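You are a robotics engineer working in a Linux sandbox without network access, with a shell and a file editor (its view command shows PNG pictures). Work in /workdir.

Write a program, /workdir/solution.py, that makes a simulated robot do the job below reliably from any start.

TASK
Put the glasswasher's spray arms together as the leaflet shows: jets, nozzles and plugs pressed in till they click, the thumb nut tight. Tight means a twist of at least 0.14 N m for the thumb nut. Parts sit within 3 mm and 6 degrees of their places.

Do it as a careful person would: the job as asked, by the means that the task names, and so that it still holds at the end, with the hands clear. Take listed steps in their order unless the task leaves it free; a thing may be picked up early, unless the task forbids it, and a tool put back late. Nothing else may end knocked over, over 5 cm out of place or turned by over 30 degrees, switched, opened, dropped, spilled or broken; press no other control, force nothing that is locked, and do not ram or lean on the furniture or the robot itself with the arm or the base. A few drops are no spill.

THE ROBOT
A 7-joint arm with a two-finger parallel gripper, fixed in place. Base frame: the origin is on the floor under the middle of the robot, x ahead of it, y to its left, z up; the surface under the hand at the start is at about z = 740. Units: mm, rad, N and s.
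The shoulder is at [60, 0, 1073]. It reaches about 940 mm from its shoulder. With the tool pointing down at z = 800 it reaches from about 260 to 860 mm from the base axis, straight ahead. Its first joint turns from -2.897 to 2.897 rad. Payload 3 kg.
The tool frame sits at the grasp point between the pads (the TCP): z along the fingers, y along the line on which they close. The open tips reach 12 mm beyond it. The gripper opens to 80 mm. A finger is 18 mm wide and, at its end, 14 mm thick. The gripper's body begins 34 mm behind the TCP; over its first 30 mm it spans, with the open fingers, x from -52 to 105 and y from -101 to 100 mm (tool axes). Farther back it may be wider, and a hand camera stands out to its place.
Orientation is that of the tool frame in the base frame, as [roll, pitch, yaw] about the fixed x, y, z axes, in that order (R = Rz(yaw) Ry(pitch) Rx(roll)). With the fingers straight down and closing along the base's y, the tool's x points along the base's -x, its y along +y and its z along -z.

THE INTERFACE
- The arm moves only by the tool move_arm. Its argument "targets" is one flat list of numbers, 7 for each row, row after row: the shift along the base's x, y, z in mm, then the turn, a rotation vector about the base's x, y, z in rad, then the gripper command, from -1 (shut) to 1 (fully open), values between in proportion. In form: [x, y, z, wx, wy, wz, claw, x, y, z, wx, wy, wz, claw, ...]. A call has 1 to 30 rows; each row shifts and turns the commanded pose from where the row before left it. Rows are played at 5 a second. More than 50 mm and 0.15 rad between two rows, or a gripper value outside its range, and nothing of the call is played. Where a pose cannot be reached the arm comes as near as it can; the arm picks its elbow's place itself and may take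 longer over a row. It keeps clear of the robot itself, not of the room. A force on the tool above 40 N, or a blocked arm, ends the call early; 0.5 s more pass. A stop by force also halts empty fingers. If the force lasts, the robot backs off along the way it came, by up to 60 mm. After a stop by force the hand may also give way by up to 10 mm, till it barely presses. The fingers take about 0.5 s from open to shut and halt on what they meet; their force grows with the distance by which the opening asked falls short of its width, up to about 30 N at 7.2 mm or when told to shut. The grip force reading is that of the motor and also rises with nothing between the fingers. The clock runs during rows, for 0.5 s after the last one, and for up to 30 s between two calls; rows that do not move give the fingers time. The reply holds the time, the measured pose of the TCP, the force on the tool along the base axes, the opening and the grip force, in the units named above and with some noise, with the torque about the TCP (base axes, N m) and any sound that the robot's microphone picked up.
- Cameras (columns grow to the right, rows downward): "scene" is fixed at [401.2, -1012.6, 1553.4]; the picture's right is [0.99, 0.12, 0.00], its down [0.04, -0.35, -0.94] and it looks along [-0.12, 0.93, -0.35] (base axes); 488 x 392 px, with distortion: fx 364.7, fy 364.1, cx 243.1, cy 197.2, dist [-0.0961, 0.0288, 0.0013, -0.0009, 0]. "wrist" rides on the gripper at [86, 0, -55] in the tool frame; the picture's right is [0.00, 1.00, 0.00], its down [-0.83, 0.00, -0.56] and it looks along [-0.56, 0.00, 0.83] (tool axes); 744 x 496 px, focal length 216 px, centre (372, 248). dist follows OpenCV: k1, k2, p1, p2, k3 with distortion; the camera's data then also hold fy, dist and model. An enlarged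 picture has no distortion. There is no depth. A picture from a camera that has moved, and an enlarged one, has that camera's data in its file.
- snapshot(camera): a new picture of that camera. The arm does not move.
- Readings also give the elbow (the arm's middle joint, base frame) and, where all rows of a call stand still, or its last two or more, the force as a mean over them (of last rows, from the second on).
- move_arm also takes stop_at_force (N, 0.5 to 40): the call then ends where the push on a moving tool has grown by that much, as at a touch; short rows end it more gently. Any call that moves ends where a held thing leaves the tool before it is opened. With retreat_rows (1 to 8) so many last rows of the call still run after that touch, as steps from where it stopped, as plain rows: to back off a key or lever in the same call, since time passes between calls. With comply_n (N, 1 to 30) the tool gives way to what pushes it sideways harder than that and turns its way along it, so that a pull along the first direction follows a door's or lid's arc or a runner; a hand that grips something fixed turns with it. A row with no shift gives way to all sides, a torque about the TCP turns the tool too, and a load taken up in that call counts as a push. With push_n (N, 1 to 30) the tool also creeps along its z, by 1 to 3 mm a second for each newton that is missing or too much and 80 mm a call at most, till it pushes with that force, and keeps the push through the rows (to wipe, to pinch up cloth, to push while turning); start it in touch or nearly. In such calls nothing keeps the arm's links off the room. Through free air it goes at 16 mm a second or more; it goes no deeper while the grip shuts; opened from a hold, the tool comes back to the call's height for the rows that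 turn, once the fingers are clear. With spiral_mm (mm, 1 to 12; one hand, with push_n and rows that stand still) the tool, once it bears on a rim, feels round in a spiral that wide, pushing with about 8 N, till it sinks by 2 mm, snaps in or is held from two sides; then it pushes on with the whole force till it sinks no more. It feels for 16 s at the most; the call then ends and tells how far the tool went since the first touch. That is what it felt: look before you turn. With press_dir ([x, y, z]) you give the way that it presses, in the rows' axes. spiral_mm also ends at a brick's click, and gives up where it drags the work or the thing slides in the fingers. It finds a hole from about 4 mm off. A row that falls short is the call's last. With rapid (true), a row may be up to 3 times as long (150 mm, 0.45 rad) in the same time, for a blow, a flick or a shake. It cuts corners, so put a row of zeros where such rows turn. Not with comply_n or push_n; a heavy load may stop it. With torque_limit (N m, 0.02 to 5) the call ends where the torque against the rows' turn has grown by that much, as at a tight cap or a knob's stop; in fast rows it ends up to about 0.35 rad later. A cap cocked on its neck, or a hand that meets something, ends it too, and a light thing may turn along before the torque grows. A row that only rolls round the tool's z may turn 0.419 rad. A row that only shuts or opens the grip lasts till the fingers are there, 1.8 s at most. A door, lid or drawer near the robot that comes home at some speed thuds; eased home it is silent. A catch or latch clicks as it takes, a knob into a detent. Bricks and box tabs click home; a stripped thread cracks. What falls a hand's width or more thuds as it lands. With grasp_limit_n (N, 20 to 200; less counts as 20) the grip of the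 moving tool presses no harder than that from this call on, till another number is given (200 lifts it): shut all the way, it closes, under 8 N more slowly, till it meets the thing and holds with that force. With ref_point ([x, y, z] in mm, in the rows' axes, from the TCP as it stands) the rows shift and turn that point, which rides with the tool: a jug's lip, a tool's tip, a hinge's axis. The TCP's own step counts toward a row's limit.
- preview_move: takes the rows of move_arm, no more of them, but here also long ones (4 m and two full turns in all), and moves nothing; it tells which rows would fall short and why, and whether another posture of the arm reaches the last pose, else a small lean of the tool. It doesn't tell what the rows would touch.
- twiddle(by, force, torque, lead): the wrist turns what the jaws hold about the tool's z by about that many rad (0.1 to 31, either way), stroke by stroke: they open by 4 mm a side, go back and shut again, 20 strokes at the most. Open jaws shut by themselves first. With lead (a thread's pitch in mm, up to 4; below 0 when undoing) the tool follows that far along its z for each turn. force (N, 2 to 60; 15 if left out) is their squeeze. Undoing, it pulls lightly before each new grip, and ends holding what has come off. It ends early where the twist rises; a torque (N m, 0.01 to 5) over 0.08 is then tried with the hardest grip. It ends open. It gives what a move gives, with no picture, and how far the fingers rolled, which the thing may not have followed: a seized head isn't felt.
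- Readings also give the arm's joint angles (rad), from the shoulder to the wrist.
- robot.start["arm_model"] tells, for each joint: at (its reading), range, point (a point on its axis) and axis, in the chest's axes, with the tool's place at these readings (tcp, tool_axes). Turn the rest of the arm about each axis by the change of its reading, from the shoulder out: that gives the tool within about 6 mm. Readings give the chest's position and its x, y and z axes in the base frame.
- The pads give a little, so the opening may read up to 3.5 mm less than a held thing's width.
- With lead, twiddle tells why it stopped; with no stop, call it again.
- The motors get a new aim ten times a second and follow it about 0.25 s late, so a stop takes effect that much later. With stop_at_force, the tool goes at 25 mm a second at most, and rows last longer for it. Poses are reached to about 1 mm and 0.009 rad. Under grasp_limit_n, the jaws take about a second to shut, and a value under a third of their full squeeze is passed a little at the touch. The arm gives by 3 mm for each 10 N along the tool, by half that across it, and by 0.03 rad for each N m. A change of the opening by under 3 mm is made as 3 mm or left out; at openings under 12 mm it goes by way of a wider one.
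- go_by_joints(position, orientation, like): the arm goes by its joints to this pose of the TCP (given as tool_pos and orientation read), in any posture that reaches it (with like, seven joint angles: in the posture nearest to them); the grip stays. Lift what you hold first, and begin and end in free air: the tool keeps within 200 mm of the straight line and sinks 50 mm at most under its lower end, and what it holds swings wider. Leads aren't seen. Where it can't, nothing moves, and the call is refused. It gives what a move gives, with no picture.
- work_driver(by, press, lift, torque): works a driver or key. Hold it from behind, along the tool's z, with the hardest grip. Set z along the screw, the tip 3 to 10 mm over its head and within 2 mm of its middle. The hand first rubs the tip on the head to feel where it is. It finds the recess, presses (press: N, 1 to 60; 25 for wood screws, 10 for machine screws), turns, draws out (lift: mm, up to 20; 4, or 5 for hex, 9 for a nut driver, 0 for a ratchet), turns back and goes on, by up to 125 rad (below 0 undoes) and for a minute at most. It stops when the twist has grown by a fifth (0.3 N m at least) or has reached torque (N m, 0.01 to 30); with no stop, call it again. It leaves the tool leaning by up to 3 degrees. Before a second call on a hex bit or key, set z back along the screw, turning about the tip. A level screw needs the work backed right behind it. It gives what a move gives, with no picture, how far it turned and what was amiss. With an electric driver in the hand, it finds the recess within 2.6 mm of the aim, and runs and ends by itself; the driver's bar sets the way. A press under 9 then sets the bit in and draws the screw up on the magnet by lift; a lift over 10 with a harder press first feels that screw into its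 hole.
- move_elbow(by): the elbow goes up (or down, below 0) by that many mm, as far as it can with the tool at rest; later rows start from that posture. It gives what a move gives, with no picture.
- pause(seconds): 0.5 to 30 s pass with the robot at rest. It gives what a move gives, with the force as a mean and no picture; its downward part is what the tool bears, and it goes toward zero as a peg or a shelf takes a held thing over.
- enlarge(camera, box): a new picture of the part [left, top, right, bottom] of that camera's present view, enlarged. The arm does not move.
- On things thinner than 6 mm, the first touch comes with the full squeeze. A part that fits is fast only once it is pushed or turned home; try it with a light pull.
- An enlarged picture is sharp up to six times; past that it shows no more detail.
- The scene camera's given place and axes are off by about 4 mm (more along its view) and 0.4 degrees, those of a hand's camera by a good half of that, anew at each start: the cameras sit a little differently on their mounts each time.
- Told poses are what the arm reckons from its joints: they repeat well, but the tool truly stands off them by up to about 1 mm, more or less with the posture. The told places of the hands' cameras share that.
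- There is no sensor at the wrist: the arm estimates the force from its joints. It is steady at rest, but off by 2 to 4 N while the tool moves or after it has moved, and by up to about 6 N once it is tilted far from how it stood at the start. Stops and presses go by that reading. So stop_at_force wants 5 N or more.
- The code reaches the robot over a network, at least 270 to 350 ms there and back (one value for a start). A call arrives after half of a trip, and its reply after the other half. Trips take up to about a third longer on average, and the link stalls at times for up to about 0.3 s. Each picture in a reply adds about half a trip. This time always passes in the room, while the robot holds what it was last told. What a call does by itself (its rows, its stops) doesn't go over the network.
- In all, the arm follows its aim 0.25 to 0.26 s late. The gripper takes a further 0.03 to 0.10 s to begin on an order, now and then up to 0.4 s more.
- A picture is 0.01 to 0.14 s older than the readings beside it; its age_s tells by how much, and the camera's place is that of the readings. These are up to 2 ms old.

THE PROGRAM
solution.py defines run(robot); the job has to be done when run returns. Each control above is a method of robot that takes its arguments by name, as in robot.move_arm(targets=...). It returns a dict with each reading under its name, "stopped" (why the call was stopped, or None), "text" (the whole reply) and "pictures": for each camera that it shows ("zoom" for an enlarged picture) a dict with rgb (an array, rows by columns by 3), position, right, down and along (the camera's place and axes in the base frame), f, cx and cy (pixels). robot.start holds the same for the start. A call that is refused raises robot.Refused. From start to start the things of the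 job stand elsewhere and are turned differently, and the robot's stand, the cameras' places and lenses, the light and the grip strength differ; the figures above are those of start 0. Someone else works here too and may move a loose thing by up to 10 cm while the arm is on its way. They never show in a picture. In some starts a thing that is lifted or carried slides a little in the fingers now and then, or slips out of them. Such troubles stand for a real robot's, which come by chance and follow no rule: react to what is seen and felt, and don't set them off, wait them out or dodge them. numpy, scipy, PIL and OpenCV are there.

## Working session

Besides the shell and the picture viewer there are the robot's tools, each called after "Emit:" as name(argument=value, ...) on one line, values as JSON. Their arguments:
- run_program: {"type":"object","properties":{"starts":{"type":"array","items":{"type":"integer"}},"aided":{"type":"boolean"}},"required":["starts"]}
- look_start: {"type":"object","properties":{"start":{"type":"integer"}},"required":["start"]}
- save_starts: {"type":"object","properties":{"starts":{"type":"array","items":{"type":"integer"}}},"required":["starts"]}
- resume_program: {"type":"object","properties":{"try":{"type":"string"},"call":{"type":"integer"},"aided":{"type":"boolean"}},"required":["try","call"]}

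Start 0 reads:
clock: 0.0
tool_pos: [238.5, 412.8, 998.3]
orientation: [-3.142, 0.0, -3.142]
force: [0.0, 0.0, 0.0]
moment: [0.0, 0.0, 0.0]
width: 80.0
gripper_force: 0.1
joint angles: [1.15, -0.194, 0.012, 2.491, 0.003, 0.845, 1.161]
elbow: [67.2, 19.0, 1398.9]
chest position: [-0.0, 0.1, 1073.1]
chest axes: [[1.0, 0.0002, 0.0], [-0.0002, 1.0, 0.0], [0.0, 0.0, 1.0]]
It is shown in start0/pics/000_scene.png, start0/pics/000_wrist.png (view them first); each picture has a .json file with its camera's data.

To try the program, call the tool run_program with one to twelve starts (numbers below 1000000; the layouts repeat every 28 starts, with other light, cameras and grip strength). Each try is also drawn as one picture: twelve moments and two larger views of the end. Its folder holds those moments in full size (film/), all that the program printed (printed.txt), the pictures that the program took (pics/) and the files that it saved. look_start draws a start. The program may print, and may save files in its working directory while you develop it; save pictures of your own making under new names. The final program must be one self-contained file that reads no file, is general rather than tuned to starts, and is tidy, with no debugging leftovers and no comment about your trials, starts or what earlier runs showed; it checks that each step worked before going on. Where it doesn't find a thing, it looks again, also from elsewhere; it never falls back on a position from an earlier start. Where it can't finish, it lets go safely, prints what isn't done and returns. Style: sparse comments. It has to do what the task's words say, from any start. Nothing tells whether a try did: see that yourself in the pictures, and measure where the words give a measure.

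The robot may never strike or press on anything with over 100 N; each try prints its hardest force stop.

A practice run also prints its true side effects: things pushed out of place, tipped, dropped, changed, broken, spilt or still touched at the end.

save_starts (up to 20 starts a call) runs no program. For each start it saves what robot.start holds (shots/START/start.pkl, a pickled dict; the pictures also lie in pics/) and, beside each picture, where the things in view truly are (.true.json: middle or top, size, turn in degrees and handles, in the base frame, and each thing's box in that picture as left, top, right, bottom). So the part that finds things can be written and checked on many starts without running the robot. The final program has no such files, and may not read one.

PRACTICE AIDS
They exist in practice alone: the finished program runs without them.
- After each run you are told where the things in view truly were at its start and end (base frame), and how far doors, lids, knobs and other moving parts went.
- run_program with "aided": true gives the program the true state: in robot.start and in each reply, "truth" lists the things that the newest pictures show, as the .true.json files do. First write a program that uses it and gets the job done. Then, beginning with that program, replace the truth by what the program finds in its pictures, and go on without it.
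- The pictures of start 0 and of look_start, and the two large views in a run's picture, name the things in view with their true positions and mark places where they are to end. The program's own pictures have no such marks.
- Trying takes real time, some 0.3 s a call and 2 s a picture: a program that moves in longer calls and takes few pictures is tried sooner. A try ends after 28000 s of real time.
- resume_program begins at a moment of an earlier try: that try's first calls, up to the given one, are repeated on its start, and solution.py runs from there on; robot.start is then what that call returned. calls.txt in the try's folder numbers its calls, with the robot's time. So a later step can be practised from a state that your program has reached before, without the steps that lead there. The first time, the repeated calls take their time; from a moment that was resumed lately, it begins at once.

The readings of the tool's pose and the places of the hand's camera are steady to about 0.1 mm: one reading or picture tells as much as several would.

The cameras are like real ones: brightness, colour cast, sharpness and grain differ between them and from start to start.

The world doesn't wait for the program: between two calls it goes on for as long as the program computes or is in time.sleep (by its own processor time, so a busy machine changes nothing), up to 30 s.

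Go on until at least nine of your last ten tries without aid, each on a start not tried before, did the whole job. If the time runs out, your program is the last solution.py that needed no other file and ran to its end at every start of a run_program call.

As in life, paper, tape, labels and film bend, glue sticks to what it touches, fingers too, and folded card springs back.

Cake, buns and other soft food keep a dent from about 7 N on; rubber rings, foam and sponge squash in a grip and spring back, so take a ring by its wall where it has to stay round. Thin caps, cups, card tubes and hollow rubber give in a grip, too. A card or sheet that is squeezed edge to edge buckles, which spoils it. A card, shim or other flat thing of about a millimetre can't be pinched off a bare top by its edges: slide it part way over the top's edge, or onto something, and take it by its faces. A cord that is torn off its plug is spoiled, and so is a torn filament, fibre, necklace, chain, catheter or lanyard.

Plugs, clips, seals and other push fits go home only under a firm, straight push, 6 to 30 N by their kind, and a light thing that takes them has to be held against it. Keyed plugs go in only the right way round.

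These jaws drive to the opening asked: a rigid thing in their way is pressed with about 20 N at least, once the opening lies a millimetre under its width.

```bash
cd /workdir; ls -laR . | head -50; cat start0/pics/*.json; nproc; free -g; python3 -c "import cv2, scipy, numpy; print(cv2.__version__, scipy.__version__, numpy.__version__)"; pip list 2>/dev/null
```

```text
.:
total 16
drwxr-xr-x  4 agent agent 4096 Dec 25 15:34 .
drwxr-xr-x 22 root  root  4096 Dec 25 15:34 ..
drwxr-xr-x  2 agent agent 4096 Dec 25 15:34 pics
drwxr-xr-x  3 agent agent 4096 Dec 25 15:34 start0

./pics:
total 8
drwxr-xr-x 2 agent agent 4096 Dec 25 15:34 .
drwxr-xr-x 4 agent agent 4096 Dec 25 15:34 ..

./start0:
total 12
drwxr-xr-x 3 agent agent 4096 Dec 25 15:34 .
drwxr-xr-x 4 agent agent 4096 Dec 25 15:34 ..
drwxr-xr-x 2 agent agent 4096 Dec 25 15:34 pics

./start0/pics:
total 876
drwxr-xr-x 2 agent agent   4096 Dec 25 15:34 .
drwxr-xr-x 3 agent agent   4096 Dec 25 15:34 ..
-rw-r--r-- 1 agent agent    274 Jan  1  1970 000_scene.json
-rw-r--r-- 1 agent agent 325043 Jan  1  1970 000_scene.png
-rw-r--r-- 1 agent agent    193 Jan  1  1970 000_wrist.json
-rw-r--r-- 1 agent agent 548866 Jan  1  1970 000_wrist.png
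{"position": [401.2, -1012.6, 1553.4], "right": [0.9923, 0.1237, 0.0], "down": [0.043, -0.3452, -0.9376], "along": [-0.116, 0.9304, -0.3478], "f": 364.7, "cx": 243.1, "cy": 197.2, "fy": 364.1, "dist": [-0.0961, 0.0288, 0.0013, -0.0009, 0], "model": "radial", "age_s": 0.076}{"position": [152.6, 412.5, 1052.6], "right": [-0.002, 1.0, -0.0005], "down": [0.8278, 0.0019, 0.5611], "along": [0.5611, 0.0007, -0.8278], "f": 216.1, "cx": 372.0, "cy": 248.0, "age_s": 0.041}2
               total        used        free      shared  buff/cache   available
Mem:               3           0           3           0           0           3
Swap:              0           0           0
4.12.0 1.16.1 2.3.5
```

View /workdir/start0/pics/000_scene.png

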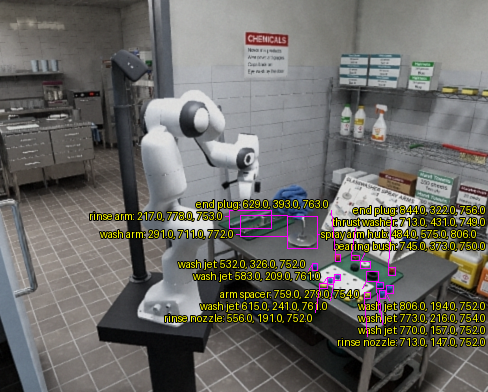

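View /workdir/start0/pics/000_wrist.png

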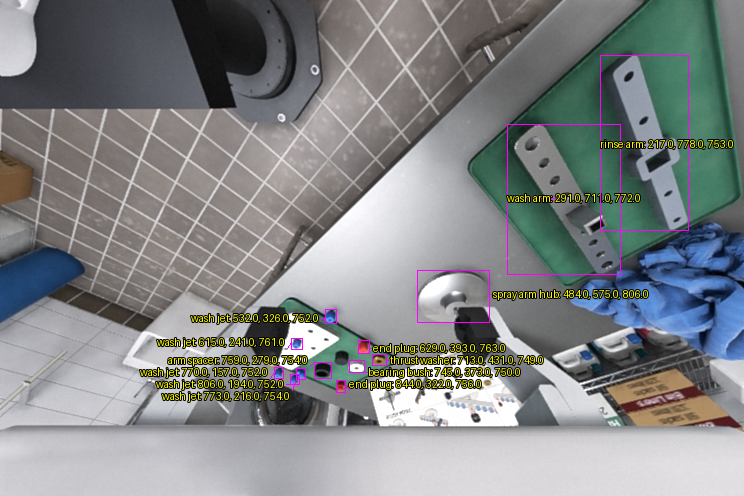

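Emit:
save_starts(starts=[0,1,2,3,4,5,6,7,8,9,10,11,12,13,14,15,16,17,18,19])

```text
shots/0: start.pkl, pics/000_scene.true.json, pics/000_wrist.true.json
shots/1: start.pkl, pics/000_scene.true.json, pics/000_wrist.true.json
shots/2: start.pkl, pics/000_scene.true.json, pics/000_wrist.true.json
shots/3: start.pkl, pics/000_scene.true.json, pics/000_wrist.true.json
shots/4: start.pkl, pics/000_scene.true.json, pics/000_wrist.true.json
shots/5: start.pkl, pics/000_scene.true.json, pics/000_wrist.true.json
shots/6: start.pkl, pics/000_scene.true.json, pics/000_wrist.true.json
shots/7: start.pkl, pics/000_scene.true.json, pics/000_wrist.true.json
shots/8: start.pkl, pics/000_scene.true.json, pics/000_wrist.true.json
shots/9: start.pkl, pics/000_scene.true.json, pics/000_wrist.true.json
shots/10: start.pkl, pics/000_scene.true.json, pics/000_wrist.true.json
shots/11: start.pkl, pics/000_scene.true.json, pics/000_wrist.true.json
shots/12: start.pkl, pics/000_scene.true.json, pics/000_wrist.true.json
shots/13: start.pkl, pics/000_scene.true.json, pics/000_wrist.true.json
shots/14: start.pkl, pics/000_scene.true.json, pics/000_wrist.true.json
shots/15: start.pkl, pics/000_scene.true.json, pics/000_wrist.true.json
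shots/16: start.pkl, pics/000_scene.true.json, pics/000_wrist.true.json
shots/17: start.pkl, pics/000_scene.true.json, pics/000_wrist.true.json
shots/18: start.pkl, pics/000_scene.true.json, pics/000_wrist.true.json
shots/19: start.pkl, pics/000_scene.true.json, pics/000_wrist.true.json
```

Emit:
look_start(start=1)

```text
clock: 0.0
tool_pos: [524.7, 178.5, 1024.7]
orientation: [-3.141, 0.0, -3.141]
force: [0.0, 0.0, 0.0]
moment: [0.0, 0.0, 0.0]
width: 79.9
gripper_force: 0.1
joint angles: [0.361, -0.094, 0.005, 2.306, 0.002, 0.929, 0.367]
elbow: [108.9, 19.2, 1394.9]
chest position: [-0.0, 0.1, 1072.8]
chest axes: [[1.0, 0.0002, 0.0], [-0.0002, 1.0, 0.0], [0.0, 0.0, 1.0]]
pictures: runs/002_start1/pics/000_scene.png, runs/002_start1/pics/000_wrist.png
```

```bash
cd /workdir; cat shots/0/pics/000_wrist.true.json; echo; cat shots/0/pics/000_scene.true.json; echo; python3 -c "
import pickle
d=pickle.load(open('shots/0/start.pkl','rb'))
for k,v in d.items():
    if k!='pictures': print(k,v)
print({k:list(v.keys()) for k,v in d['pictures'].items()})
"; ls shots/0/pics
```

```text
{"time_s": 0.0, "things": [{"name": "spray arm hub", "centre": [484.0, 575.0, 806.0], "size": [140.0, 140.0, 132.0], "yaw": 6.0, "tilt": 0, "foot_top_z": [740.0, 872.0], "box": [417, 270, 489, 322]}, {"name": "wash arm", "centre": [291.0, 711.0, 772.0], "size": [312.0, 36.0, 56.0], "yaw": 48.0, "tilt": 0, "foot_top_z": [744.0, 800.0], "box": [507, 124, 620, 274]}, {"name": "rinse arm", "centre": [217.0, 778.0, 753.0], "size": [284.0, 40.0, 18.0], "yaw": 48.0, "tilt": 0, "foot_top_z": [744.0, 762.0], "box": [600, 55, 688, 230]}, {"name": "bearing bush", "centre": [745.0, 373.0, 750.0], "size": [40.0, 40.0, 12.0], "yaw": 105.0, "tilt": 0, "foot_top_z": [744.0, 756.0], "box": [349, 360, 364, 372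]}, {"name": "arm spacer", "centre": [759.0, 279.0, 754.0], "size": [44.0, 44.0, 20.0], "yaw": 31.0, "tilt": 0, "foot_top_z": [744.0, 764.0], "box": [314, 362, 331, 378]}, {"name": "thrust washer", "centre": [713.0, 431.0, 749.0], "size": [34.0, 34.0, 10.0], "yaw": -77.0, "tilt": 0, "foot_top_z": [744.0, 754.0], "box": [372, 354, 386, 365]}, {"name": "wash jet", "centre": [806.0, 194.0, 752.0], "size": [21.0, 21.0, 25.0], "yaw": 133.0, "tilt": 0, "foot_top_z": [740.0, 765.0], "box": [290, 374, 299, 384]}, {"name": "wash jet", "centre": [583.0, 209.0, 761.0], "size": [21.0, 21.0, 25.0], "yaw": -45.0, "tilt": 0, "foot_top_z": [749.0, 774.0]}, {"name": "wash jet", "centre": [773.0, 216.0, 754.0], "size": [21.0, 21.0, 25.0], "yaw": -63.0, "tilt": 90, "foot_top_z": [741.0, 767.0], "box": [296, 368, 305, 379]}, {"name": "wash jet", "centre": [615.0, 241.0, 761.0], "size": [21.0, 21.0, 25.0], "yaw": -45.0, "tilt": 0, "foot_top_z": [749.0, 774.0], "box": [291, 338, 302, 349]}, {"name": "wash jet", "centre": [770.0, 157.0, 752.0], "size": [21.0, 21.0, 25.0], "yaw": -92.0, "tilt": 0, "foot_top_z": [740.0, 765.0], "box": [274, 367, 283, 378]}, {"name": "wash jet", "centre": [532.0, 326.0, 752.0], "size": [21.0, 21.0, 25.0], "yaw": -115.0, "tilt": 0, "foot_top_z": [740.0, 765.0], "box": [325, 309, 336, 323]}, {"name": "end plug", "centre": [844.0, 322.0, 756.0], "size": [24.0, 24.0, 24.0], "yaw": 79.0, "tilt": 180, "foot_top_z": [744.0, 768.0], "box": [336, 380, 345, 392]}, {"name": "end plug", "centre": [629.0, 393.0, 763.0], "size": [24.0, 24.0, 24.0], "yaw": 79.0, "tilt": 0, "foot_top_z": [751.0, 775.0], "box": [358, 340, 369, 353]}, {"name": "rinse nozzle", "centre": [556.0, 191.0, 752.0], "size": [17.0, 17.0, 27.0], "yaw": 75.0, "tilt": 90, "foot_top_z": [742.0, 763.0]}, {"name":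 "rinse nozzle", "centre": [713.0, 147.0, 752.0], "size": [17.0, 17.0, 27.0], "yaw": 130.0, "tilt": 90, "foot_top_z": [742.0, 763.0]}]}
{"time_s": 0.0, "things": [{"name": "spray arm hub", "centre": [484.0, 575.0, 806.0], "size": [140.0, 140.0, 132.0], "yaw": 6.0, "tilt": 0, "foot_top_z": [740.0, 872.0], "box": [287, 216, 317, 248]}, {"name": "wash arm", "centre": [291.0, 711.0, 772.0], "size": [312.0, 36.0, 56.0], "yaw": 48.0, "tilt": 0, "foot_top_z": [744.0, 800.0], "box": [240, 215, 287, 236]}, {"name": "rinse arm", "centre": [217.0, 778.0, 753.0], "size": [284.0, 40.0, 18.0], "yaw": 48.0, "tilt": 0, "foot_top_z": [744.0, 762.0], "box": [229, 210, 271, 228]}, {"name": "bearing bush", "centre": [745.0, 373.0, 750.0], "size": [40.0, 40.0, 12.0], "yaw": 105.0, "tilt": 0, "foot_top_z": [744.0, 756.0], "box": [360, 261, 370, 268]}, {"name": "arm spacer", "centre": [759.0, 279.0, 754.0], "size": [44.0, 44.0, 20.0], "yaw": 31.0, "tilt": 0, "foot_top_z": [744.0, 764.0], "box": [366, 271, 378, 281]}, {"name": "thrust washer", "centre": [713.0, 431.0, 749.0], "size": [34.0, 34.0, 10.0], "yaw": -77.0, "tilt": 0, "foot_top_z": [744.0, 754.0], "box": [351, 255, 359, 260]}, {"name": "wash jet", "centre": [806.0, 194.0, 752.0], "size": [21.0, 21.0, 25.0], "yaw": 133.0, "tilt": 0, "foot_top_z": [740.0, 765.0], "box": [386, 285, 393, 293]}, {"name": "wash jet", "centre": [583.0, 209.0, 761.0], "size": [21.0, 21.0, 25.0], "yaw": -45.0, "tilt": 0, "foot_top_z": [749.0, 774.0], "box": [327, 277, 333, 284]}, {"name": "wash jet", "centre": [773.0, 216.0, 754.0], "size": [21.0, 21.0, 25.0], "yaw": -63.0, "tilt": 90, "foot_top_z": [741.0, 767.0], "box": [376, 282, 383, 288]}, {"name": "wash jet", "centre": [615.0, 241.0, 761.0], "size": [21.0, 21.0, 25.0], "yaw": -45.0, "tilt": 0, "foot_top_z":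 [749.0, 774.0], "box": [334, 274, 340, 280]}, {"name": "wash jet", "centre": [770.0, 157.0, 752.0], "size": [21.0, 21.0, 25.0], "yaw": -92.0, "tilt": 0, "foot_top_z": [740.0, 765.0], "box": [379, 290, 385, 298]}, {"name": "wash jet", "centre": [532.0, 326.0, 752.0], "size": [21.0, 21.0, 25.0], "yaw": -115.0, "tilt": 0, "foot_top_z": [740.0, 765.0], "box": [312, 263, 317, 270]}, {"name": "end plug", "centre": [844.0, 322.0, 756.0], "size": [24.0, 24.0, 24.0], "yaw": 79.0, "tilt": 180, "foot_top_z": [744.0, 768.0], "box": [388, 267, 395, 275]}, {"name": "end plug", "centre": [629.0, 393.0, 763.0], "size": [24.0, 24.0, 24.0], "yaw": 79.0, "tilt": 0, "foot_top_z": [751.0, 775.0], "box": [335, 254, 340, 261]}, {"name": "rinse nozzle", "centre": [556.0, 191.0, 752.0], "size": [17.0, 17.0, 27.0], "yaw": 75.0, "tilt": 90, "foot_top_z": [742.0, 763.0], "box": [319, 283, 327, 288]}, {"name": "rinse nozzle", "centre": [713.0, 147.0, 752.0], "size": [17.0, 17.0, 27.0], "yaw": 130.0, "tilt": 90, "foot_top_z": [742.0, 763.0], "box": [364, 292, 370, 298]}]}
stopped None
text clock: 0.0
tool_pos: [238.5, 412.8, 998.3]
orientation: [-3.142, 0.0, -3.142]
force: [0.0, 0.0, 0.0]
moment: [0.0, 0.0, 0.0]
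width: 80.0
gripper_force: 0.1
joint angles: [1.15, -0.194, 0.012, 2.491, 0.003, 0.845, 1.161]
elbow: [67.2, 19.0, 1398.9]
chest position: [-0.0, 0.1, 1073.1]
chest axes: [[1.0, 0.0002, 0.0], [-0.0002, 1.0, 0.0], [0.0, 0.0, 1.0]]
clock 0.0
tool_pos [238.5, 412.8, 998.3]
orientation [-3.142, 0.0, -3.142]
force [0.0, 0.0, 0.0]
moment [0.0, 0.0, 0.0]
width 80.0
gripper_force 0.1
joint angles [1.15, -0.194, 0.012, 2.491, 0.003, 0.845, 1.161]
elbow [67.2, 19.0, 1398.9]
chest position [-0.0, 0.1, 1073.1]
chest axes [[1.0, 0.0002, 0.0], [-0.0002, 1.0, 0.0], [0.0, 0.0, 1.0]]
arm_model {'at': [1.14982, -0.19286, 0.01257, 2.49093, 0.00349, 0.84422, 1.15977], 'range': [[-2.86234, 2.86234], [-1.72788, 1.72788], [-2.86234, 2.86234], [0.10472, 3.03687], [-2.86234, 2.86234], [-0.57596, 3.12414], [-3.64774, 2.07694]], 'point': [[60.0, 0.0, 0.0], [60.0, 0.0, 0.0], [35.2, -55.3, 310.1], [67.4, 19.0, 326.0], [203.6, 332.4, 132.3], [203.6, 332.4, 132.3], [238.8, 413.0, 25.2]], 'axis': [[0.0, 0.0, 1.0], [-0.9127, 0.4087, 0.0], [-0.0784, -0.175, 0.9815], [-0.9176, 0.3975, -0.0024], [0.2984, 0.6848, -0.6648], [-0.9167, 0.3996, 0.0002], [-0.0004, -0.0004, -1.0]], 'slides': [False, False, False, False, False, False, False], 'tcp': [238.7, 413.0, -74.8], 'tool_axes': [[-1.0, 0.0001, 0.0004], [0.0001, 1.0, -0.0004], [-0.0004, -0.0004, -1.0]]}
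{'scene': ['position', 'right', 'down', 'along', 'f', 'cx', 'cy', 'fy', 'dist', 'model', 'age_s', 'rgb'], 'wrist': ['position', 'right', 'down', 'along', 'f', 'cx', 'cy', 'age_s', 'rgb']}
000_scene.json
000_scene.png
000_scene.true.json
000_wrist.json
000_wrist.png
000_wrist.true.json
```

View /workdir/runs/002_start1/pics/000_wrist.png

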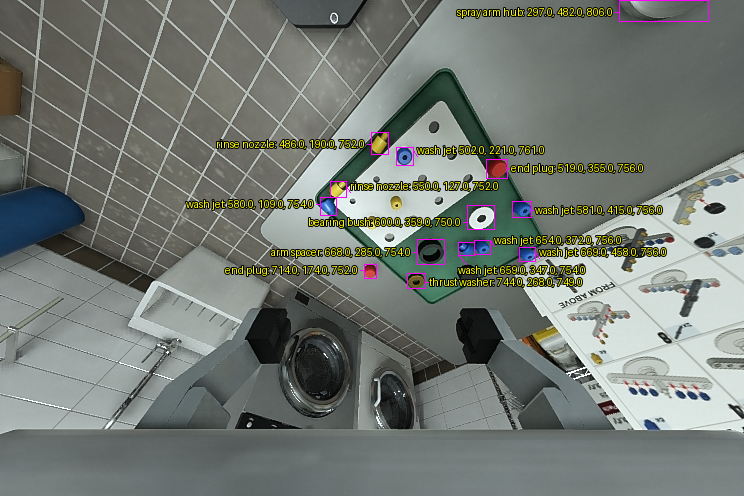

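View /workdir/runs/002_start1/pics/000_scene.png

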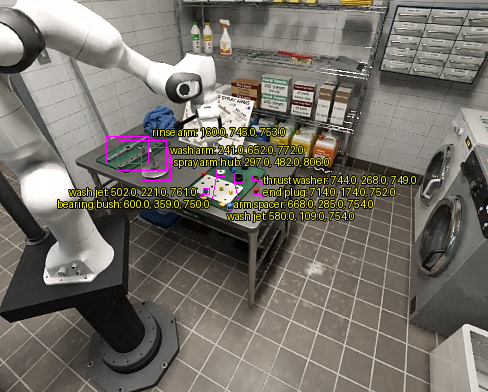

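Emit:
save_starts(starts=[20,21,22,23,24,25,26,27])

```text
shots/20: start.pkl, pics/000_scene.true.json, pics/000_wrist.true.json
shots/21: start.pkl, pics/000_scene.true.json, pics/000_wrist.true.json
shots/22: start.pkl, pics/000_scene.true.json, pics/000_wrist.true.json
shots/23: start.pkl, pics/000_scene.true.json, pics/000_wrist.true.json
shots/24: start.pkl, pics/000_scene.true.json, pics/000_wrist.true.json
shots/25: start.pkl, pics/000_scene.true.json, pics/000_wrist.true.json
shots/26: start.pkl, pics/000_scene.true.json, pics/000_wrist.true.json
shots/27: start.pkl, pics/000_scene.true.json, pics/000_wrist.true.json
```

```bash
cd /workdir; cat > tl.py <<'E'
import json,pickle,sys
for s in map(int,sys.argv[1:]):
    d=pickle.load(open(f'shots/{s}/start.pkl','rb'))
    print('==',s,d['tool_pos'],d['orientation'],d['chest position'],d['joint angles'], d['pictures']['scene']['position'])
    seen={}
    for c in('scene','wrist'):
        for t in json.load(open(f'shots/{s}/pics/000_{c}.true.json'))['things']:
            seen[(t['name'],tuple(t['centre']))]=t
    for k,t in sorted(seen.items()):
        print('  ',t['name'],t['centre'],t['size'],t['yaw'],t['tilt'],t['foot_top_z'],{a:b for a,b in t.items() if a not in('name','centre','size','yaw','tilt','foot_top_z','box')})
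E
python3 tl.py 1 2 3 4 5 6 7 8
```

```text
== 1 [524.7, 178.5, 1024.7] [-3.141, 0.0, -3.141] [-0.0, 0.1, 1072.8] [0.361, -0.094, 0.005, 2.306, 0.002, 0.929, 0.367] [ 400.3 -649.1 1454.5]
   arm spacer [668.0, 285.0, 754.0] [44.0, 44.0, 20.0] -48.0 0 [744.0, 764.0] {}
   bearing bush [600.0, 359.0, 750.0] [40.0, 40.0, 12.0] -48.0 0 [744.0, 756.0] {}
   end plug [519.0, 355.0, 756.0] [24.0, 24.0, 24.0] -151.0 0 [744.0, 768.0] {}
   end plug [714.0, 174.0, 752.0] [24.0, 24.0, 24.0] 106.0 0 [740.0, 764.0] {}
   rinse arm [160.0, 745.0, 753.0] [284.0, 40.0, 18.0] 44.0 0 [744.0, 762.0] {}
   rinse nozzle [486.0, 190.0, 752.0] [17.0, 17.0, 27.0] 54.0 90 [742.0, 763.0] {}
   rinse nozzle [550.0, 127.0, 752.0] [17.0, 17.0, 27.0] 42.0 90 [742.0, 763.0] {}
   spray arm hub [297.0, 482.0, 806.0] [140.0, 140.0, 132.0] -65.0 0 [740.0, 872.0] {}
   thrust washer [744.0, 268.0, 749.0] [34.0, 34.0, 10.0] -177.0 0 [744.0, 754.0] {}
   wash arm [241.0, 652.0, 772.0] [312.0, 36.0, 56.0] -139.0 0 [744.0, 800.0] {}
   wash jet [502.0, 221.0, 761.0] [21.0, 21.0, 25.0] -48.0 0 [749.0, 774.0] {}
   wash jet [580.0, 109.0, 754.0] [21.0, 21.0, 25.0] -64.0 90 [739.0, 769.0] {}
   wash jet [581.0, 415.0, 756.0] [21.0, 21.0, 25.0] 122.0 0 [744.0, 769.0] {}
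   wash jet [654.0, 372.0, 756.0] [21.0, 21.0, 25.0] 132.0 0 [744.0, 769.0] {}
   wash jet [659.0, 347.0, 754.0] [21.0, 21.0, 25.0] 146.0 90 [741.0, 767.0] {}
   wash jet [669.0, 458.0, 756.0] [21.0, 21.0, 25.0] -18.0 0 [744.0, 769.0] {}
== 2 [383.1, 297.7, 1090.0] [-3.14, 0.0, 3.14] [0.1, 0.1, 1073.1] [0.73, -0.342, 0.014, 2.384, 0.003, 1.1, 0.744] [1741.2 -816.1 2130.3]
   arm spacer [321.0, 637.0, 754.0] [44.0, 44.0, 20.0] -140.0 0 [744.0, 764.0] {}
   bearing bush [185.0, 662.0, 750.0] [40.0, 40.0, 12.0] -119.0 0 [744.0, 756.0] {}
   end plug [120.0, 424.0, 752.0] [24.0, 24.0, 24.0] 170.0 90 [737.0, 766.0] {}
   end plug [323.0, 559.0, 761.0] [24.0, 24.0, 24.0] -6.0 0 [749.0, 773.0] {}
   rinse arm [-375.0, 557.0, 753.0] [284.0, 40.0, 18.0] -85.0 0 [744.0, 762.0] {}
   rinse nozzle [209.0, 444.0, 754.0] [17.0, 17.0, 27.0] 26.0 99 [741.0, 766.0] {}
   rinse nozzle [247.0, 444.0, 752.0] [17.0, 17.0, 27.0] 103.0 90 [742.0, 763.0] {}
   rinse nozzle [269.0, 519.0, 762.0] [17.0, 17.0, 27.0] -6.0 0 [749.0, 776.0] {}
   rinse nozzle [335.0, 438.0, 753.0] [17.0, 17.0, 27.0] 108.0 90 [741.0, 764.0] {}
   spray arm hub [-3.0, 690.0, 806.0] [140.0, 140.0, 132.0] 30.0 0 [740.0, 872.0] {}
   thrust washer [159.0, 733.0, 749.0] [34.0, 34.0, 10.0] -10.0 0 [744.0, 754.0] {}
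   wash arm [-266.0, 591.0, 772.0] [312.0, 36.0, 56.0] 99.0 0 [744.0, 800.0] {}
   wash jet [215.0, 479.0, 761.0] [21.0, 21.0, 25.0] -6.0 0 [749.0, 774.0] {}
   wash jet [255.0, 763.0, 756.0] [21.0, 21.0, 25.0] 2.0 0 [744.0, 769.0] {}
   wash jet [356.0, 510.0, 756.0] [21.0, 21.0, 25.0] 72.0 47 [738.0, 773.0] {}
   wash jet [382.0, 665.0, 763.0] [21.0, 21.0, 25.0] -118.0 0 [751.0, 776.0] {}
== 3 [427.4, -23.9, 1092.6] [3.142, 0.0, 3.142] [-0.0, 0.1, 1073.1] [-0.051, -0.579, -0.014, 2.574, -0.009, 1.147, -0.058] [ -462.7 -1002.3  1551.8]
   arm spacer [741.0, 273.0, 754.0] [44.0, 44.0, 20.0] -133.0 0 [744.0, 764.0] {}
   bearing bush [636.0, 287.0, 750.0] [40.0, 40.0, 12.0] -18.0 0 [744.0, 756.0] {}
   end plug [782.0, 171.0, 752.0] [24.0, 24.0, 24.0] -165.0 0 [740.0, 764.0] {}
   end plug [832.0, 219.0, 752.0] [24.0, 24.0, 24.0] -29.0 0 [740.0, 764.0] {}
   rinse arm [244.0, 700.0, 753.0] [284.0, 40.0, 18.0] 24.0 0 [744.0, 762.0] {}
   rinse nozzle [600.0, 77.0, 752.0] [17.0, 17.0, 27.0] 45.0 90 [742.0, 763.0] {}
   rinse nozzle [619.0, 103.0, 762.0] [17.0, 17.0, 27.0] -45.0 0 [749.0, 776.0] {}
   spray arm hub [488.0, 526.0, 806.0] [140.0, 140.0, 132.0] 98.0 0 [740.0, 872.0] {}
   thrust washer [498.0, 291.0, 745.0] [34.0, 34.0, 10.0] -54.0 0 [740.0, 750.0] {}
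   wash arm [315.0, 616.0, 772.0] [312.0, 36.0, 56.0] 45.0 0 [744.0, 800.0] {}
   wash jet [548.0, 173.0, 761.0] [21.0, 21.0, 25.0] -45.0 0 [749.0, 774.0] {}
   wash jet [556.0, 349.0, 752.0] [21.0, 21.0, 25.0] -162.0 0 [740.0, 765.0] {}
   wash jet [580.0, 205.0, 761.0] [21.0, 21.0, 25.0] -45.0 0 [749.0, 774.0] {}
   wash jet [707.0, 95.0, 752.0] [21.0, 21.0, 25.0] -74.0 0 [740.0, 765.0] {}
   wash jet [724.0, 369.0, 756.0] [21.0, 21.0, 25.0] 173.0 0 [744.0, 769.0] {}
   wash jet [781.0, 328.0, 755.0] [21.0, 21.0, 25.0] 27.0 90 [740.0, 769.0] {}
== 4 [394.6, 113.0, 1079.0] [-3.141, 0.0, 3.141] [0.2, 0.1, 1073.1] [0.335, -0.62, -0.009, 2.639, -0.005, 1.122, 0.33] [ 649.6 -931.7 1537. ]
   arm spacer [561.0, 10.0, 750.0] [44.0, 44.0, 20.0] 31.0 0 [740.0, 760.0] {}
   bearing bush [535.0, 238.0, 750.0] [40.0, 40.0, 12.0] 120.0 0 [744.0, 756.0] {}
   end plug [586.0, 361.0, 759.0] [24.0, 24.0, 24.0] -173.0 129 [740.0, 778.0] {}
   end plug [709.0, 222.0, 756.0] [24.0, 24.0, 24.0] -28.0 0 [744.0, 768.0] {}
   rinse arm [48.0, 719.0, 753.0] [284.0, 40.0, 18.0] 46.0 0 [744.0, 762.0] {}
   rinse nozzle [475.0, 171.0, 762.0] [17.0, 17.0, 27.0] 167.0 0 [749.0, 776.0] {}
   rinse nozzle [513.0, 67.0, 762.0] [17.0, 17.0, 27.0] -45.0 0 [749.0, 776.0] {}
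   spray arm hub [386.0, 486.0, 806.0] [140.0, 140.0, 132.0] 180.0 0 [740.0, 872.0] {}
   thrust washer [585.0, 330.0, 749.0] [34.0, 34.0, 10.0] -45.0 0 [744.0, 754.0] {}
   wash arm [83.0, 672.0, 772.0] [312.0, 36.0, 56.0] -133.0 0 [744.0, 800.0] {}
   wash jet [386.0, 262.0, 751.0] [21.0, 21.0, 25.0] 46.0 90 [736.0, 765.0] {}
   wash jet [433.0, 100.0, 760.0] [21.0, 21.0, 25.0] 179.0 45 [741.0, 779.0] {}
   wash jet [442.0, 138.0, 761.0] [21.0, 21.0, 25.0] -45.0 0 [749.0, 774.0] {}
   wash jet [485.0, 288.0, 755.0] [21.0, 21.0, 25.0] 7.0 90 [740.0, 769.0] {}
   wash jet [674.0, 188.0, 754.0] [21.0, 21.0, 25.0] 37.0 90 [741.0, 767.0] {}
   wash jet [680.0, 382.0, 752.0] [21.0, 21.0, 25.0] 77.0 180 [740.0, 765.0] {}
== 5 [215.1, 314.1, 1018.7] [3.142, 0.0, -3.14] [-0.0, -0.0, 1073.0] [1.108, -0.557, 0.003, 2.756, 0.002, 0.941, 1.108] [-165.  -692.3 2108.7]
   arm spacer [746.0, 350.0, 754.0] [44.0, 44.0, 20.0] -45.0 0 [744.0, 764.0] {}
   bearing bush [674.0, 451.0, 750.0] [40.0, 40.0, 12.0] 129.0 0 [744.0, 756.0] {}
   end plug [725.0, 412.0, 756.0] [24.0, 24.0, 24.0] 133.0 0 [744.0, 768.0] {}
   end plug [781.0, 311.0, 756.0] [24.0, 24.0, 24.0] -169.0 0 [744.0, 768.0] {}
   rinse arm [195.0, 835.0, 753.0] [284.0, 40.0, 18.0] 40.0 0 [744.0, 762.0] {}
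   rinse nozzle [556.0, 262.0, 759.0] [17.0, 17.0, 27.0] 34.0 156 [742.0, 775.0] {}
   rinse nozzle [714.0, 218.0, 752.0] [17.0, 17.0, 27.0] 130.0 90 [740.0, 764.0] {}
   spray arm hub [499.0, 552.0, 806.0] [140.0, 140.0, 132.0] -17.0 0 [740.0, 872.0] {}
   thrust washer [750.0, 469.0, 749.0] [34.0, 34.0, 10.0] -81.0 0 [744.0, 754.0] {}
   wash arm [259.0, 758.0, 772.0] [312.0, 36.0, 56.0] 40.0 0 [744.0, 800.0] {}
   wash jet [527.0, 392.0, 752.0] [21.0, 21.0, 25.0] -151.0 0 [740.0, 765.0] {}
   wash jet [578.0, 236.0, 756.0] [21.0, 21.0, 25.0] -152.0 0 [744.0, 769.0] {}
   wash jet [607.0, 417.0, 756.0] [21.0, 21.0, 25.0] 177.0 0 [744.0, 769.0] {}
   wash jet [674.0, 363.0, 756.0] [21.0, 21.0, 25.0] 125.0 0 [744.0, 769.0] {}
   wash jet [676.0, 178.0, 756.0] [21.0, 21.0, 25.0] -121.0 0 [744.0, 769.0] {}
   wash jet [811.0, 407.0, 756.0] [21.0, 21.0, 25.0] -30.0 0 [744.0, 769.0] {}
== 6 [-125.3, 468.7, 1062.5] [3.14, 0.0, 3.138] [-0.0, 0.1, 1072.8] [1.424, -0.138, 0.51, 2.232, 0.077, 1.03, 1.892] [ 657.  -406.8 2053.4]
   arm spacer [474.0, 679.0, 754.0] [44.0, 44.0, 20.0] -112.0 0 [744.0, 764.0] {}
   bearing bush [345.0, 680.0, 750.0] [40.0, 40.0, 12.0] -141.0 0 [744.0, 756.0] {}
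   end plug [544.0, 589.0, 755.0] [24.0, 24.0, 24.0] 28.0 129 [736.0, 774.0] {}
   rinse arm [-320.0, 630.0, 753.0] [284.0, 40.0, 18.0] 93.0 0 [744.0, 762.0] {}
   rinse nozzle [415.0, 510.0, 762.0] [17.0, 17.0, 27.0] 0.0 0 [749.0, 776.0] {}
   rinse nozzle [415.0, 555.0, 762.0] [17.0, 17.0, 27.0] 0.0 0 [749.0, 776.0] {}
   rinse nozzle [465.0, 510.0, 762.0] [17.0, 17.0, 27.0] 0.0 0 [749.0, 776.0] {}
   rinse nozzle [499.0, 492.0, 752.0] [17.0, 17.0, 27.0] -30.0 90 [744.0, 761.0] {}
   spray arm hub [70.0, 608.0, 806.0] [140.0, 140.0, 132.0] 26.0 0 [740.0, 872.0] {}
   thrust washer [375.0, 784.0, 749.0] [34.0, 34.0, 10.0] -15.0 0 [744.0, 754.0] {}
   wash arm [-220.0, 636.0, 772.0] [312.0, 36.0, 56.0] 93.0 0 [744.0, 800.0] {}
   wash jet [245.0, 596.0, 752.0] [21.0, 21.0, 25.0] -142.0 0 [740.0, 765.0] {}
   wash jet [327.0, 467.0, 763.0] [21.0, 21.0, 25.0] 19.0 0 [751.0, 776.0] {}
   wash jet [365.0, 510.0, 761.0] [21.0, 21.0, 25.0] 0.0 0 [749.0, 774.0] {}
   wash jet [409.0, 476.0, 756.0] [21.0, 21.0, 25.0] 48.0 0 [744.0, 769.0] {}
   wash jet [500.0, 762.0, 756.0] [21.0, 21.0, 25.0] 50.0 0 [744.0, 769.0] {}
== 7 [231.5, 414.8, 1030.8] [-3.141, 0.0, 3.142] [-0.0, 0.1, 1072.8] [1.164, -0.246, 0.016, 2.454, 0.003, 0.934, 1.175] [ 974.5  152.3 1789.6]
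   arm spacer [468.0, 595.0, 754.0] [44.0, 44.0, 20.0] 92.0 0 [744.0, 764.0] {}
   bearing bush [367.0, 630.0, 750.0] [40.0, 40.0, 12.0] -43.0 0 [744.0, 756.0] {}
   end plug [322.0, 484.0, 757.0] [24.0, 24.0, 24.0] -136.0 16 [741.0, 773.0] {}
   end plug [548.0, 525.0, 760.0] [24.0, 24.0, 24.0] -65.0 30 [741.0, 778.0] {}
   rinse nozzle [444.0, 426.0, 752.0] [17.0, 17.0, 27.0] 59.0 90 [742.0, 763.0] {}
   rinse nozzle [485.0, 426.0, 752.0] [17.0, 17.0, 27.0] 85.0 90 [742.0, 763.0] {}
   rinse nozzle [524.0, 424.0, 752.0] [17.0, 17.0, 27.0] 104.0 90 [740.0, 764.0] {}
   spray arm hub [156.0, 542.0, 806.0] [140.0, 140.0, 132.0] -88.0 0 [740.0, 872.0] {}
   thrust washer [364.0, 705.0, 749.0] [34.0, 34.0, 10.0] 130.0 0 [744.0, 754.0] {}
   wash arm [-117.0, 589.0, 772.0] [312.0, 36.0, 56.0] 90.0 0 [744.0, 800.0] {}
   wash jet [261.0, 406.0, 750.0] [21.0, 21.0, 25.0] 168.0 90 [737.0, 763.0] {}
   wash jet [351.0, 777.0, 750.0] [21.0, 21.0, 25.0] -1.0 90 [737.0, 763.0] {}
   wash jet [408.0, 457.0, 761.0] [21.0, 21.0, 25.0] -2.0 0 [749.0, 774.0] {}
   wash jet [409.0, 502.0, 761.0] [21.0, 21.0, 25.0] -2.0 0 [749.0, 774.0] {}
   wash jet [428.0, 660.0, 754.0] [21.0, 21.0, 25.0] 173.0 90 [739.0, 769.0] {}
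   wash jet [609.0, 680.0, 752.0] [21.0, 21.0, 25.0] 40.0 180 [740.0, 765.0] {}
== 8 [155.2, 425.2, 1007.9] [-3.141, 0.0, 3.141] [-0.1, 0.0, 1073.2] [1.349, -0.251, 0.002, 2.524, 0.0, 0.869, 1.351] [ 1045.  -1355.4  1892.7]
   arm spacer [435.0, 779.0, 754.0] [44.0, 44.0, 20.0] 104.0 0 [744.0, 764.0] {}
   bearing bush [189.0, 556.0, 746.0] [40.0, 40.0, 12.0] 142.0 0 [740.0, 752.0] {}
   end plug [196.0, 620.0, 752.0] [24.0, 24.0, 24.0] -136.0 0 [740.0, 764.0] {}
   end plug [271.0, 698.0, 756.0] [24.0, 24.0, 24.0] 46.0 180 [744.0, 768.0] {}
   rinse arm [-322.0, 621.0, 753.0] [284.0, 40.0, 18.0] 89.0 0 [744.0, 762.0] {}
   rinse nozzle [350.0, 476.0, 756.0] [17.0, 17.0, 27.0] 94.0 112 [741.0, 771.0] {}
   rinse nozzle [432.0, 480.0, 752.0] [17.0, 17.0, 27.0] 79.0 90 [744.0, 761.0] {}
   spray arm hub [-14.0, 626.0, 806.0] [140.0, 140.0, 132.0] -127.0 0 [740.0, 872.0] {}
   thrust washer [445.0, 644.0, 749.0] [34.0, 34.0, 10.0] 45.0 0 [744.0, 754.0] {}
   wash arm [-222.0, 620.0, 772.0] [312.0, 36.0, 56.0] 89.0 0 [744.0, 800.0] {}
   wash jet [242.0, 796.0, 756.0] [21.0, 21.0, 25.0] 125.0 0 [744.0, 769.0] {}
   wash jet [315.0, 510.0, 761.0] [21.0, 21.0, 25.0] 0.0 0 [749.0, 774.0] {}
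   wash jet [315.0, 555.0, 761.0] [21.0, 21.0, 25.0] 0.0 0 [749.0, 774.0] {}
   wash jet [392.0, 650.0, 756.0] [21.0, 21.0, 25.0] 158.0 0 [744.0, 769.0] {}
   wash jet [438.0, 696.0, 756.0] [21.0, 21.0, 25.0] 71.0 0 [744.0, 769.0] {}
   wash jet [485.0, 565.0, 752.0] [21.0, 21.0, 25.0] -25.0 0 [740.0, 765.0] {}
```

```bash
cd /workdir; cat > solution.py <<'E'
import numpy as np, pickle
from scipy.spatial.transform import Rotation as Ro
def Rdown(yaw, tilt=0.0):
    R0=np.array([[-1,0,0],[0,1,0],[0,0,-1.]])
    return Ro.from_euler('z',yaw).as_matrix()@Ro.from_euler('y',tilt).as_matrix()@R0
class A:
    def __init__(s,robot):
        s.r=robot; s.last=robot.start
    def pose(s):
        return np.array(s.last['tool_pos'],float),Ro.from_euler('xyz',s.last['orientation']).as_matrix()
    def go(s,p,R,g=1,**k):
        p0,R0=s.pose(); d=np.array(p)-p0; w=Ro.from_matrix(R@R0.T).as_rotvec()
        n=int(max(1,np.ceil(np.linalg.norm(d)/45),np.ceil(np.linalg.norm(w)/0.14)))
        s.last=s.r.move_arm(targets=[float(v) for v in list(np.r_[d/n,w/n,g])*n],**k)
        print(s.last['text'])
        return s.last
def run(robot):
    a=A(robot)
    y=np.radians(45)
    u=np.array([np.cos(y),np.sin(y),0]); v=np.array([-u[1],u[0],0])
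    robot.enlarge(camera='scene',box=[320,160,420,250])
    a.go([480,380,1030],Rdown(y,0))
    robot.snapshot(camera='wrist')
    a.go([580,430,1000],Rdown(y,-0.4))
    robot.snapshot(camera='wrist')
    robot.enlarge(camera='wrist',box=[222,100,522,350])
    a.go([600,230,950],Rdown(y,0.45))
    robot.snapshot(camera='wrist')
    robot.enlarge(camera='wrist',box=[222,100,522,350])
    a.go([450,500,1000],Rdown(y,0.45))
    robot.snapshot(camera='wrist')
    a.go([220,700,950],Rdown(y,0.45))
    robot.snapshot(camera='wrist')
    robot.enlarge(camera='wrist',box=[222,100,522,350])
E
```

```text
(no output)
```

Emit:
run_program(starts=[0], aided=true)

```text
start 0: the program ran to its end; ended at 16 s after 14 calls; force stops 0; side effects: none; picture: runs/004_start0/film.png
truly, at the start (base frame, mm): spray arm hub middle [484.0, 575.0, 806.0], turned 6.0 degrees; wash arm middle [291.0, 711.0, 772.0], turned 48.0 degrees; rinse arm middle [217.0, 778.0, 753.0], turned 48.0 degrees; bearing bush middle [745.0, 373.0, 750.0], turned 105.0 degrees; arm spacer middle [759.0, 279.0, 754.0], turned 31.0 degrees; thrust washer middle [713.0, 431.0, 749.0], turned -77.0 degrees; wash jet middle [806.0, 194.0, 752.0], turned 133.0 degrees; wash jet middle [583.0, 209.0, 761.0], turned -45.0 degrees; wash jet middle [773.0, 216.0, 754.0], turned -63.0 degrees; wash jet middle [615.0, 241.0, 761.0], turned -45.0 degrees; wash jet middle [770.0, 157.0, 752.0], turned -92.0 degrees; wash jet middle [532.0, 326.0, 752.0], turned -115.0 degrees; end plug middle [844.0, 322.0, 756.0], turned 79.0 degrees; end plug middle [629.0, 393.0, 763.0], turned 79.0 degrees; rinse nozzle middle [556.0, 191.0, 752.0], turned 75.0 degrees; rinse nozzle middle [713.0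, 147.0, 752.0], turned 130.0 degrees
truly, at the end (base frame, mm): spray arm hub middle [484.0, 575.0, 806.0], turned 6.0 degrees; wash arm middle [291.0, 711.0, 772.0], turned 48.0 degrees; rinse arm middle [217.0, 778.0, 753.0], turned 48.0 degrees; bearing bush middle [745.0, 373.0, 750.0], turned 105.0 degrees; arm spacer middle [759.0, 279.0, 754.0], turned 31.0 degrees; thrust washer middle [713.0, 431.0, 749.0], turned -77.0 degrees; wash jet middle [806.0, 194.0, 752.0], turned 133.0 degrees; wash jet middle [583.0, 209.0, 761.0], turned -45.0 degrees; wash jet middle [773.0, 216.0, 754.0], turned -63.0 degrees; wash jet middle [615.0, 241.0, 761.0], turned -45.0 degrees; wash jet middle [770.0, 157.0, 752.0], turned -92.0 degrees; wash jet middle [532.0, 326.0, 752.0], turned -115.0 degrees; end plug middle [844.0, 322.0, 756.0], turned 79.0 degrees; end plug middle [629.0, 393.0, 763.0], turned 79.0 degrees; rinse nozzle middle [556.0, 191.0, 752.0], turned 75.0 degrees; rinse nozzle middle [713.0, 147.0, 752.0], turned 130.0 degrees
clock: 2.7
tool_pos: [479.8, 379.4, 1029.6]
orientation: [-3.142, 0.0, -2.358]
force: [0.2, -1.7, 0.1]
moment: [0.09, 0.01, 0.04]
width: 80.0
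gripper_force: 0.1
joint angles: [0.937, 0.096, -0.208, 2.061, 0.024, 0.986, -0.066]
elbow: [139.0, 79.0, 1380.3]
joints allow a turn about the tool's z of: [2.094, -3.491]
chest position: [0.1, 0.1, 1073.1]
chest axes: [[1.0, -0.0001, 0.0], [0.0001, 1.0, 0.0], [0.0, 0.0, 1.0]]
clock: 4.8
tool_pos: [580.4, 429.9, 1000.1]
orientation: [-3.138, 0.396, -2.351]
force: [-3.2, -2.5, 1.6]
moment: [0.18, -0.2, -0.01]
width: 80.0
gripper_force: 0.1
joint angles: [0.908, 0.309, -0.223, 1.991, 0.216, 0.461, -0.257]
elbow: [181.0, 125.0, 1350.0]
joints allow a turn about the tool's z of: [2.793, -4.189]
chest position: [-0.0, 0.1, 1073.1]
chest axes: [[1.0, 0.0, 0.0], [0.0, 1.0, 0.0], [0.0, 0.0, 1.0]]
clock: 8.2
tool_pos: [599.4, 230.2, 950.4]
orientation: [3.14, -0.445, -2.363]
force: [0.0, -0.6, 0.1]
moment: [-0.03, 0.09, -0.04]
width: 80.0
gripper_force: 0.1
joint angles: [0.723, 0.515, -0.326, 1.651, 0.0, 1.417, -0.375]
elbow: [245.2, 128.1, 1309.1]
joints allow a turn about the tool's z of: [2.967, -3.491]
chest position: [-0.0, 0.1, 1073.1]
chest axes: [[1.0, -0.0001, 0.0], [0.0001, 1.0, 0.0], [0.0, 0.0, 1.0]]
clock: 11.5
tool_pos: [450.9, 500.1, 1000.4]
orientation: [-3.14, -0.451, -2.356]
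force: [1.9, -2.7, 1.3]
moment: [0.36, 0.09, -0.21]
width: 80.0
gripper_force: 0.1
joint angles: [1.004, 0.648, -0.159, 1.272, 0.124, 1.679, 0.052]
elbow: [208.0, 208.0, 1276.1]
joints allow a turn about the tool's z of: [2.269, -4.014]
chest position: [0.1, 0.1, 1073.1]
chest axes: [[1.0, 0.0001, -0.0002], [-0.0001, 1.0, 0.0], [0.0002, 0.0, 1.0]]
clock: 14.9
tool_pos: [218.8, 698.5, 948.5]
orientation: [-3.14, -0.451, -2.355]
force: [-0.1, -0.2, 1.8]
moment: [0.02, 0.0, -0.04]
width: 80.0
gripper_force: 0.1
joint angles: [1.265, 1.166, 0.049, 0.497, 0.175, 1.873, 0.525]
elbow: [153.2, 309.1, 1121.9]
joints allow a turn about the tool's z of: [0.0, 0.0]
chest position: [-0.0, 0.1, 1073.1]
chest axes: [[1.0, 0.0, 0.0], [0.0, 1.0, 0.0], [0.0, 0.0, 1.0]]
```

```bash
cd /workdir; ls -R runs/004_start0; cat runs/004_start0/calls.txt
```

```text
runs/004_start0:
calls.txt
film
film.png
pics
printed.txt
solution.py

runs/004_start0/film:
00_0s.png
01_0s.png
02_5s.png
03_5s.png
04_5s.png
05_5s.png
06_11s.png
07_11s.png
08_11s.png
09_11s.png
10_16s.png
11_16s.png

runs/004_start0/pics:
000_scene.json
000_scene.png
000_wrist.json
000_wrist.png
001_zoom.json
001_zoom.png
003_wrist.json
003_wrist.png
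005_wrist.json
005_wrist.png
007_zoom.json
007_zoom.png
009_wrist.json
009_wrist.png
010_zoom.json
010_zoom.png
013_wrist.json
013_wrist.png
015_wrist.json
015_wrist.png
016_zoom.json
016_zoom.png
1 0.2 s enlarge
2 2.7 s move_arm
3 3.0 s snapshot
4 4.8 s move_arm
5 5.2 s snapshot
6 5.7 s enlarge
7 8.2 s move_arm
8 8.6 s snapshot
9 9.1 s enlarge
10 11.5 s move_arm
11 12.0 s snapshot
12 14.9 s move_arm
13 15.3 s snapshot
14 15.8 s enlarge
```

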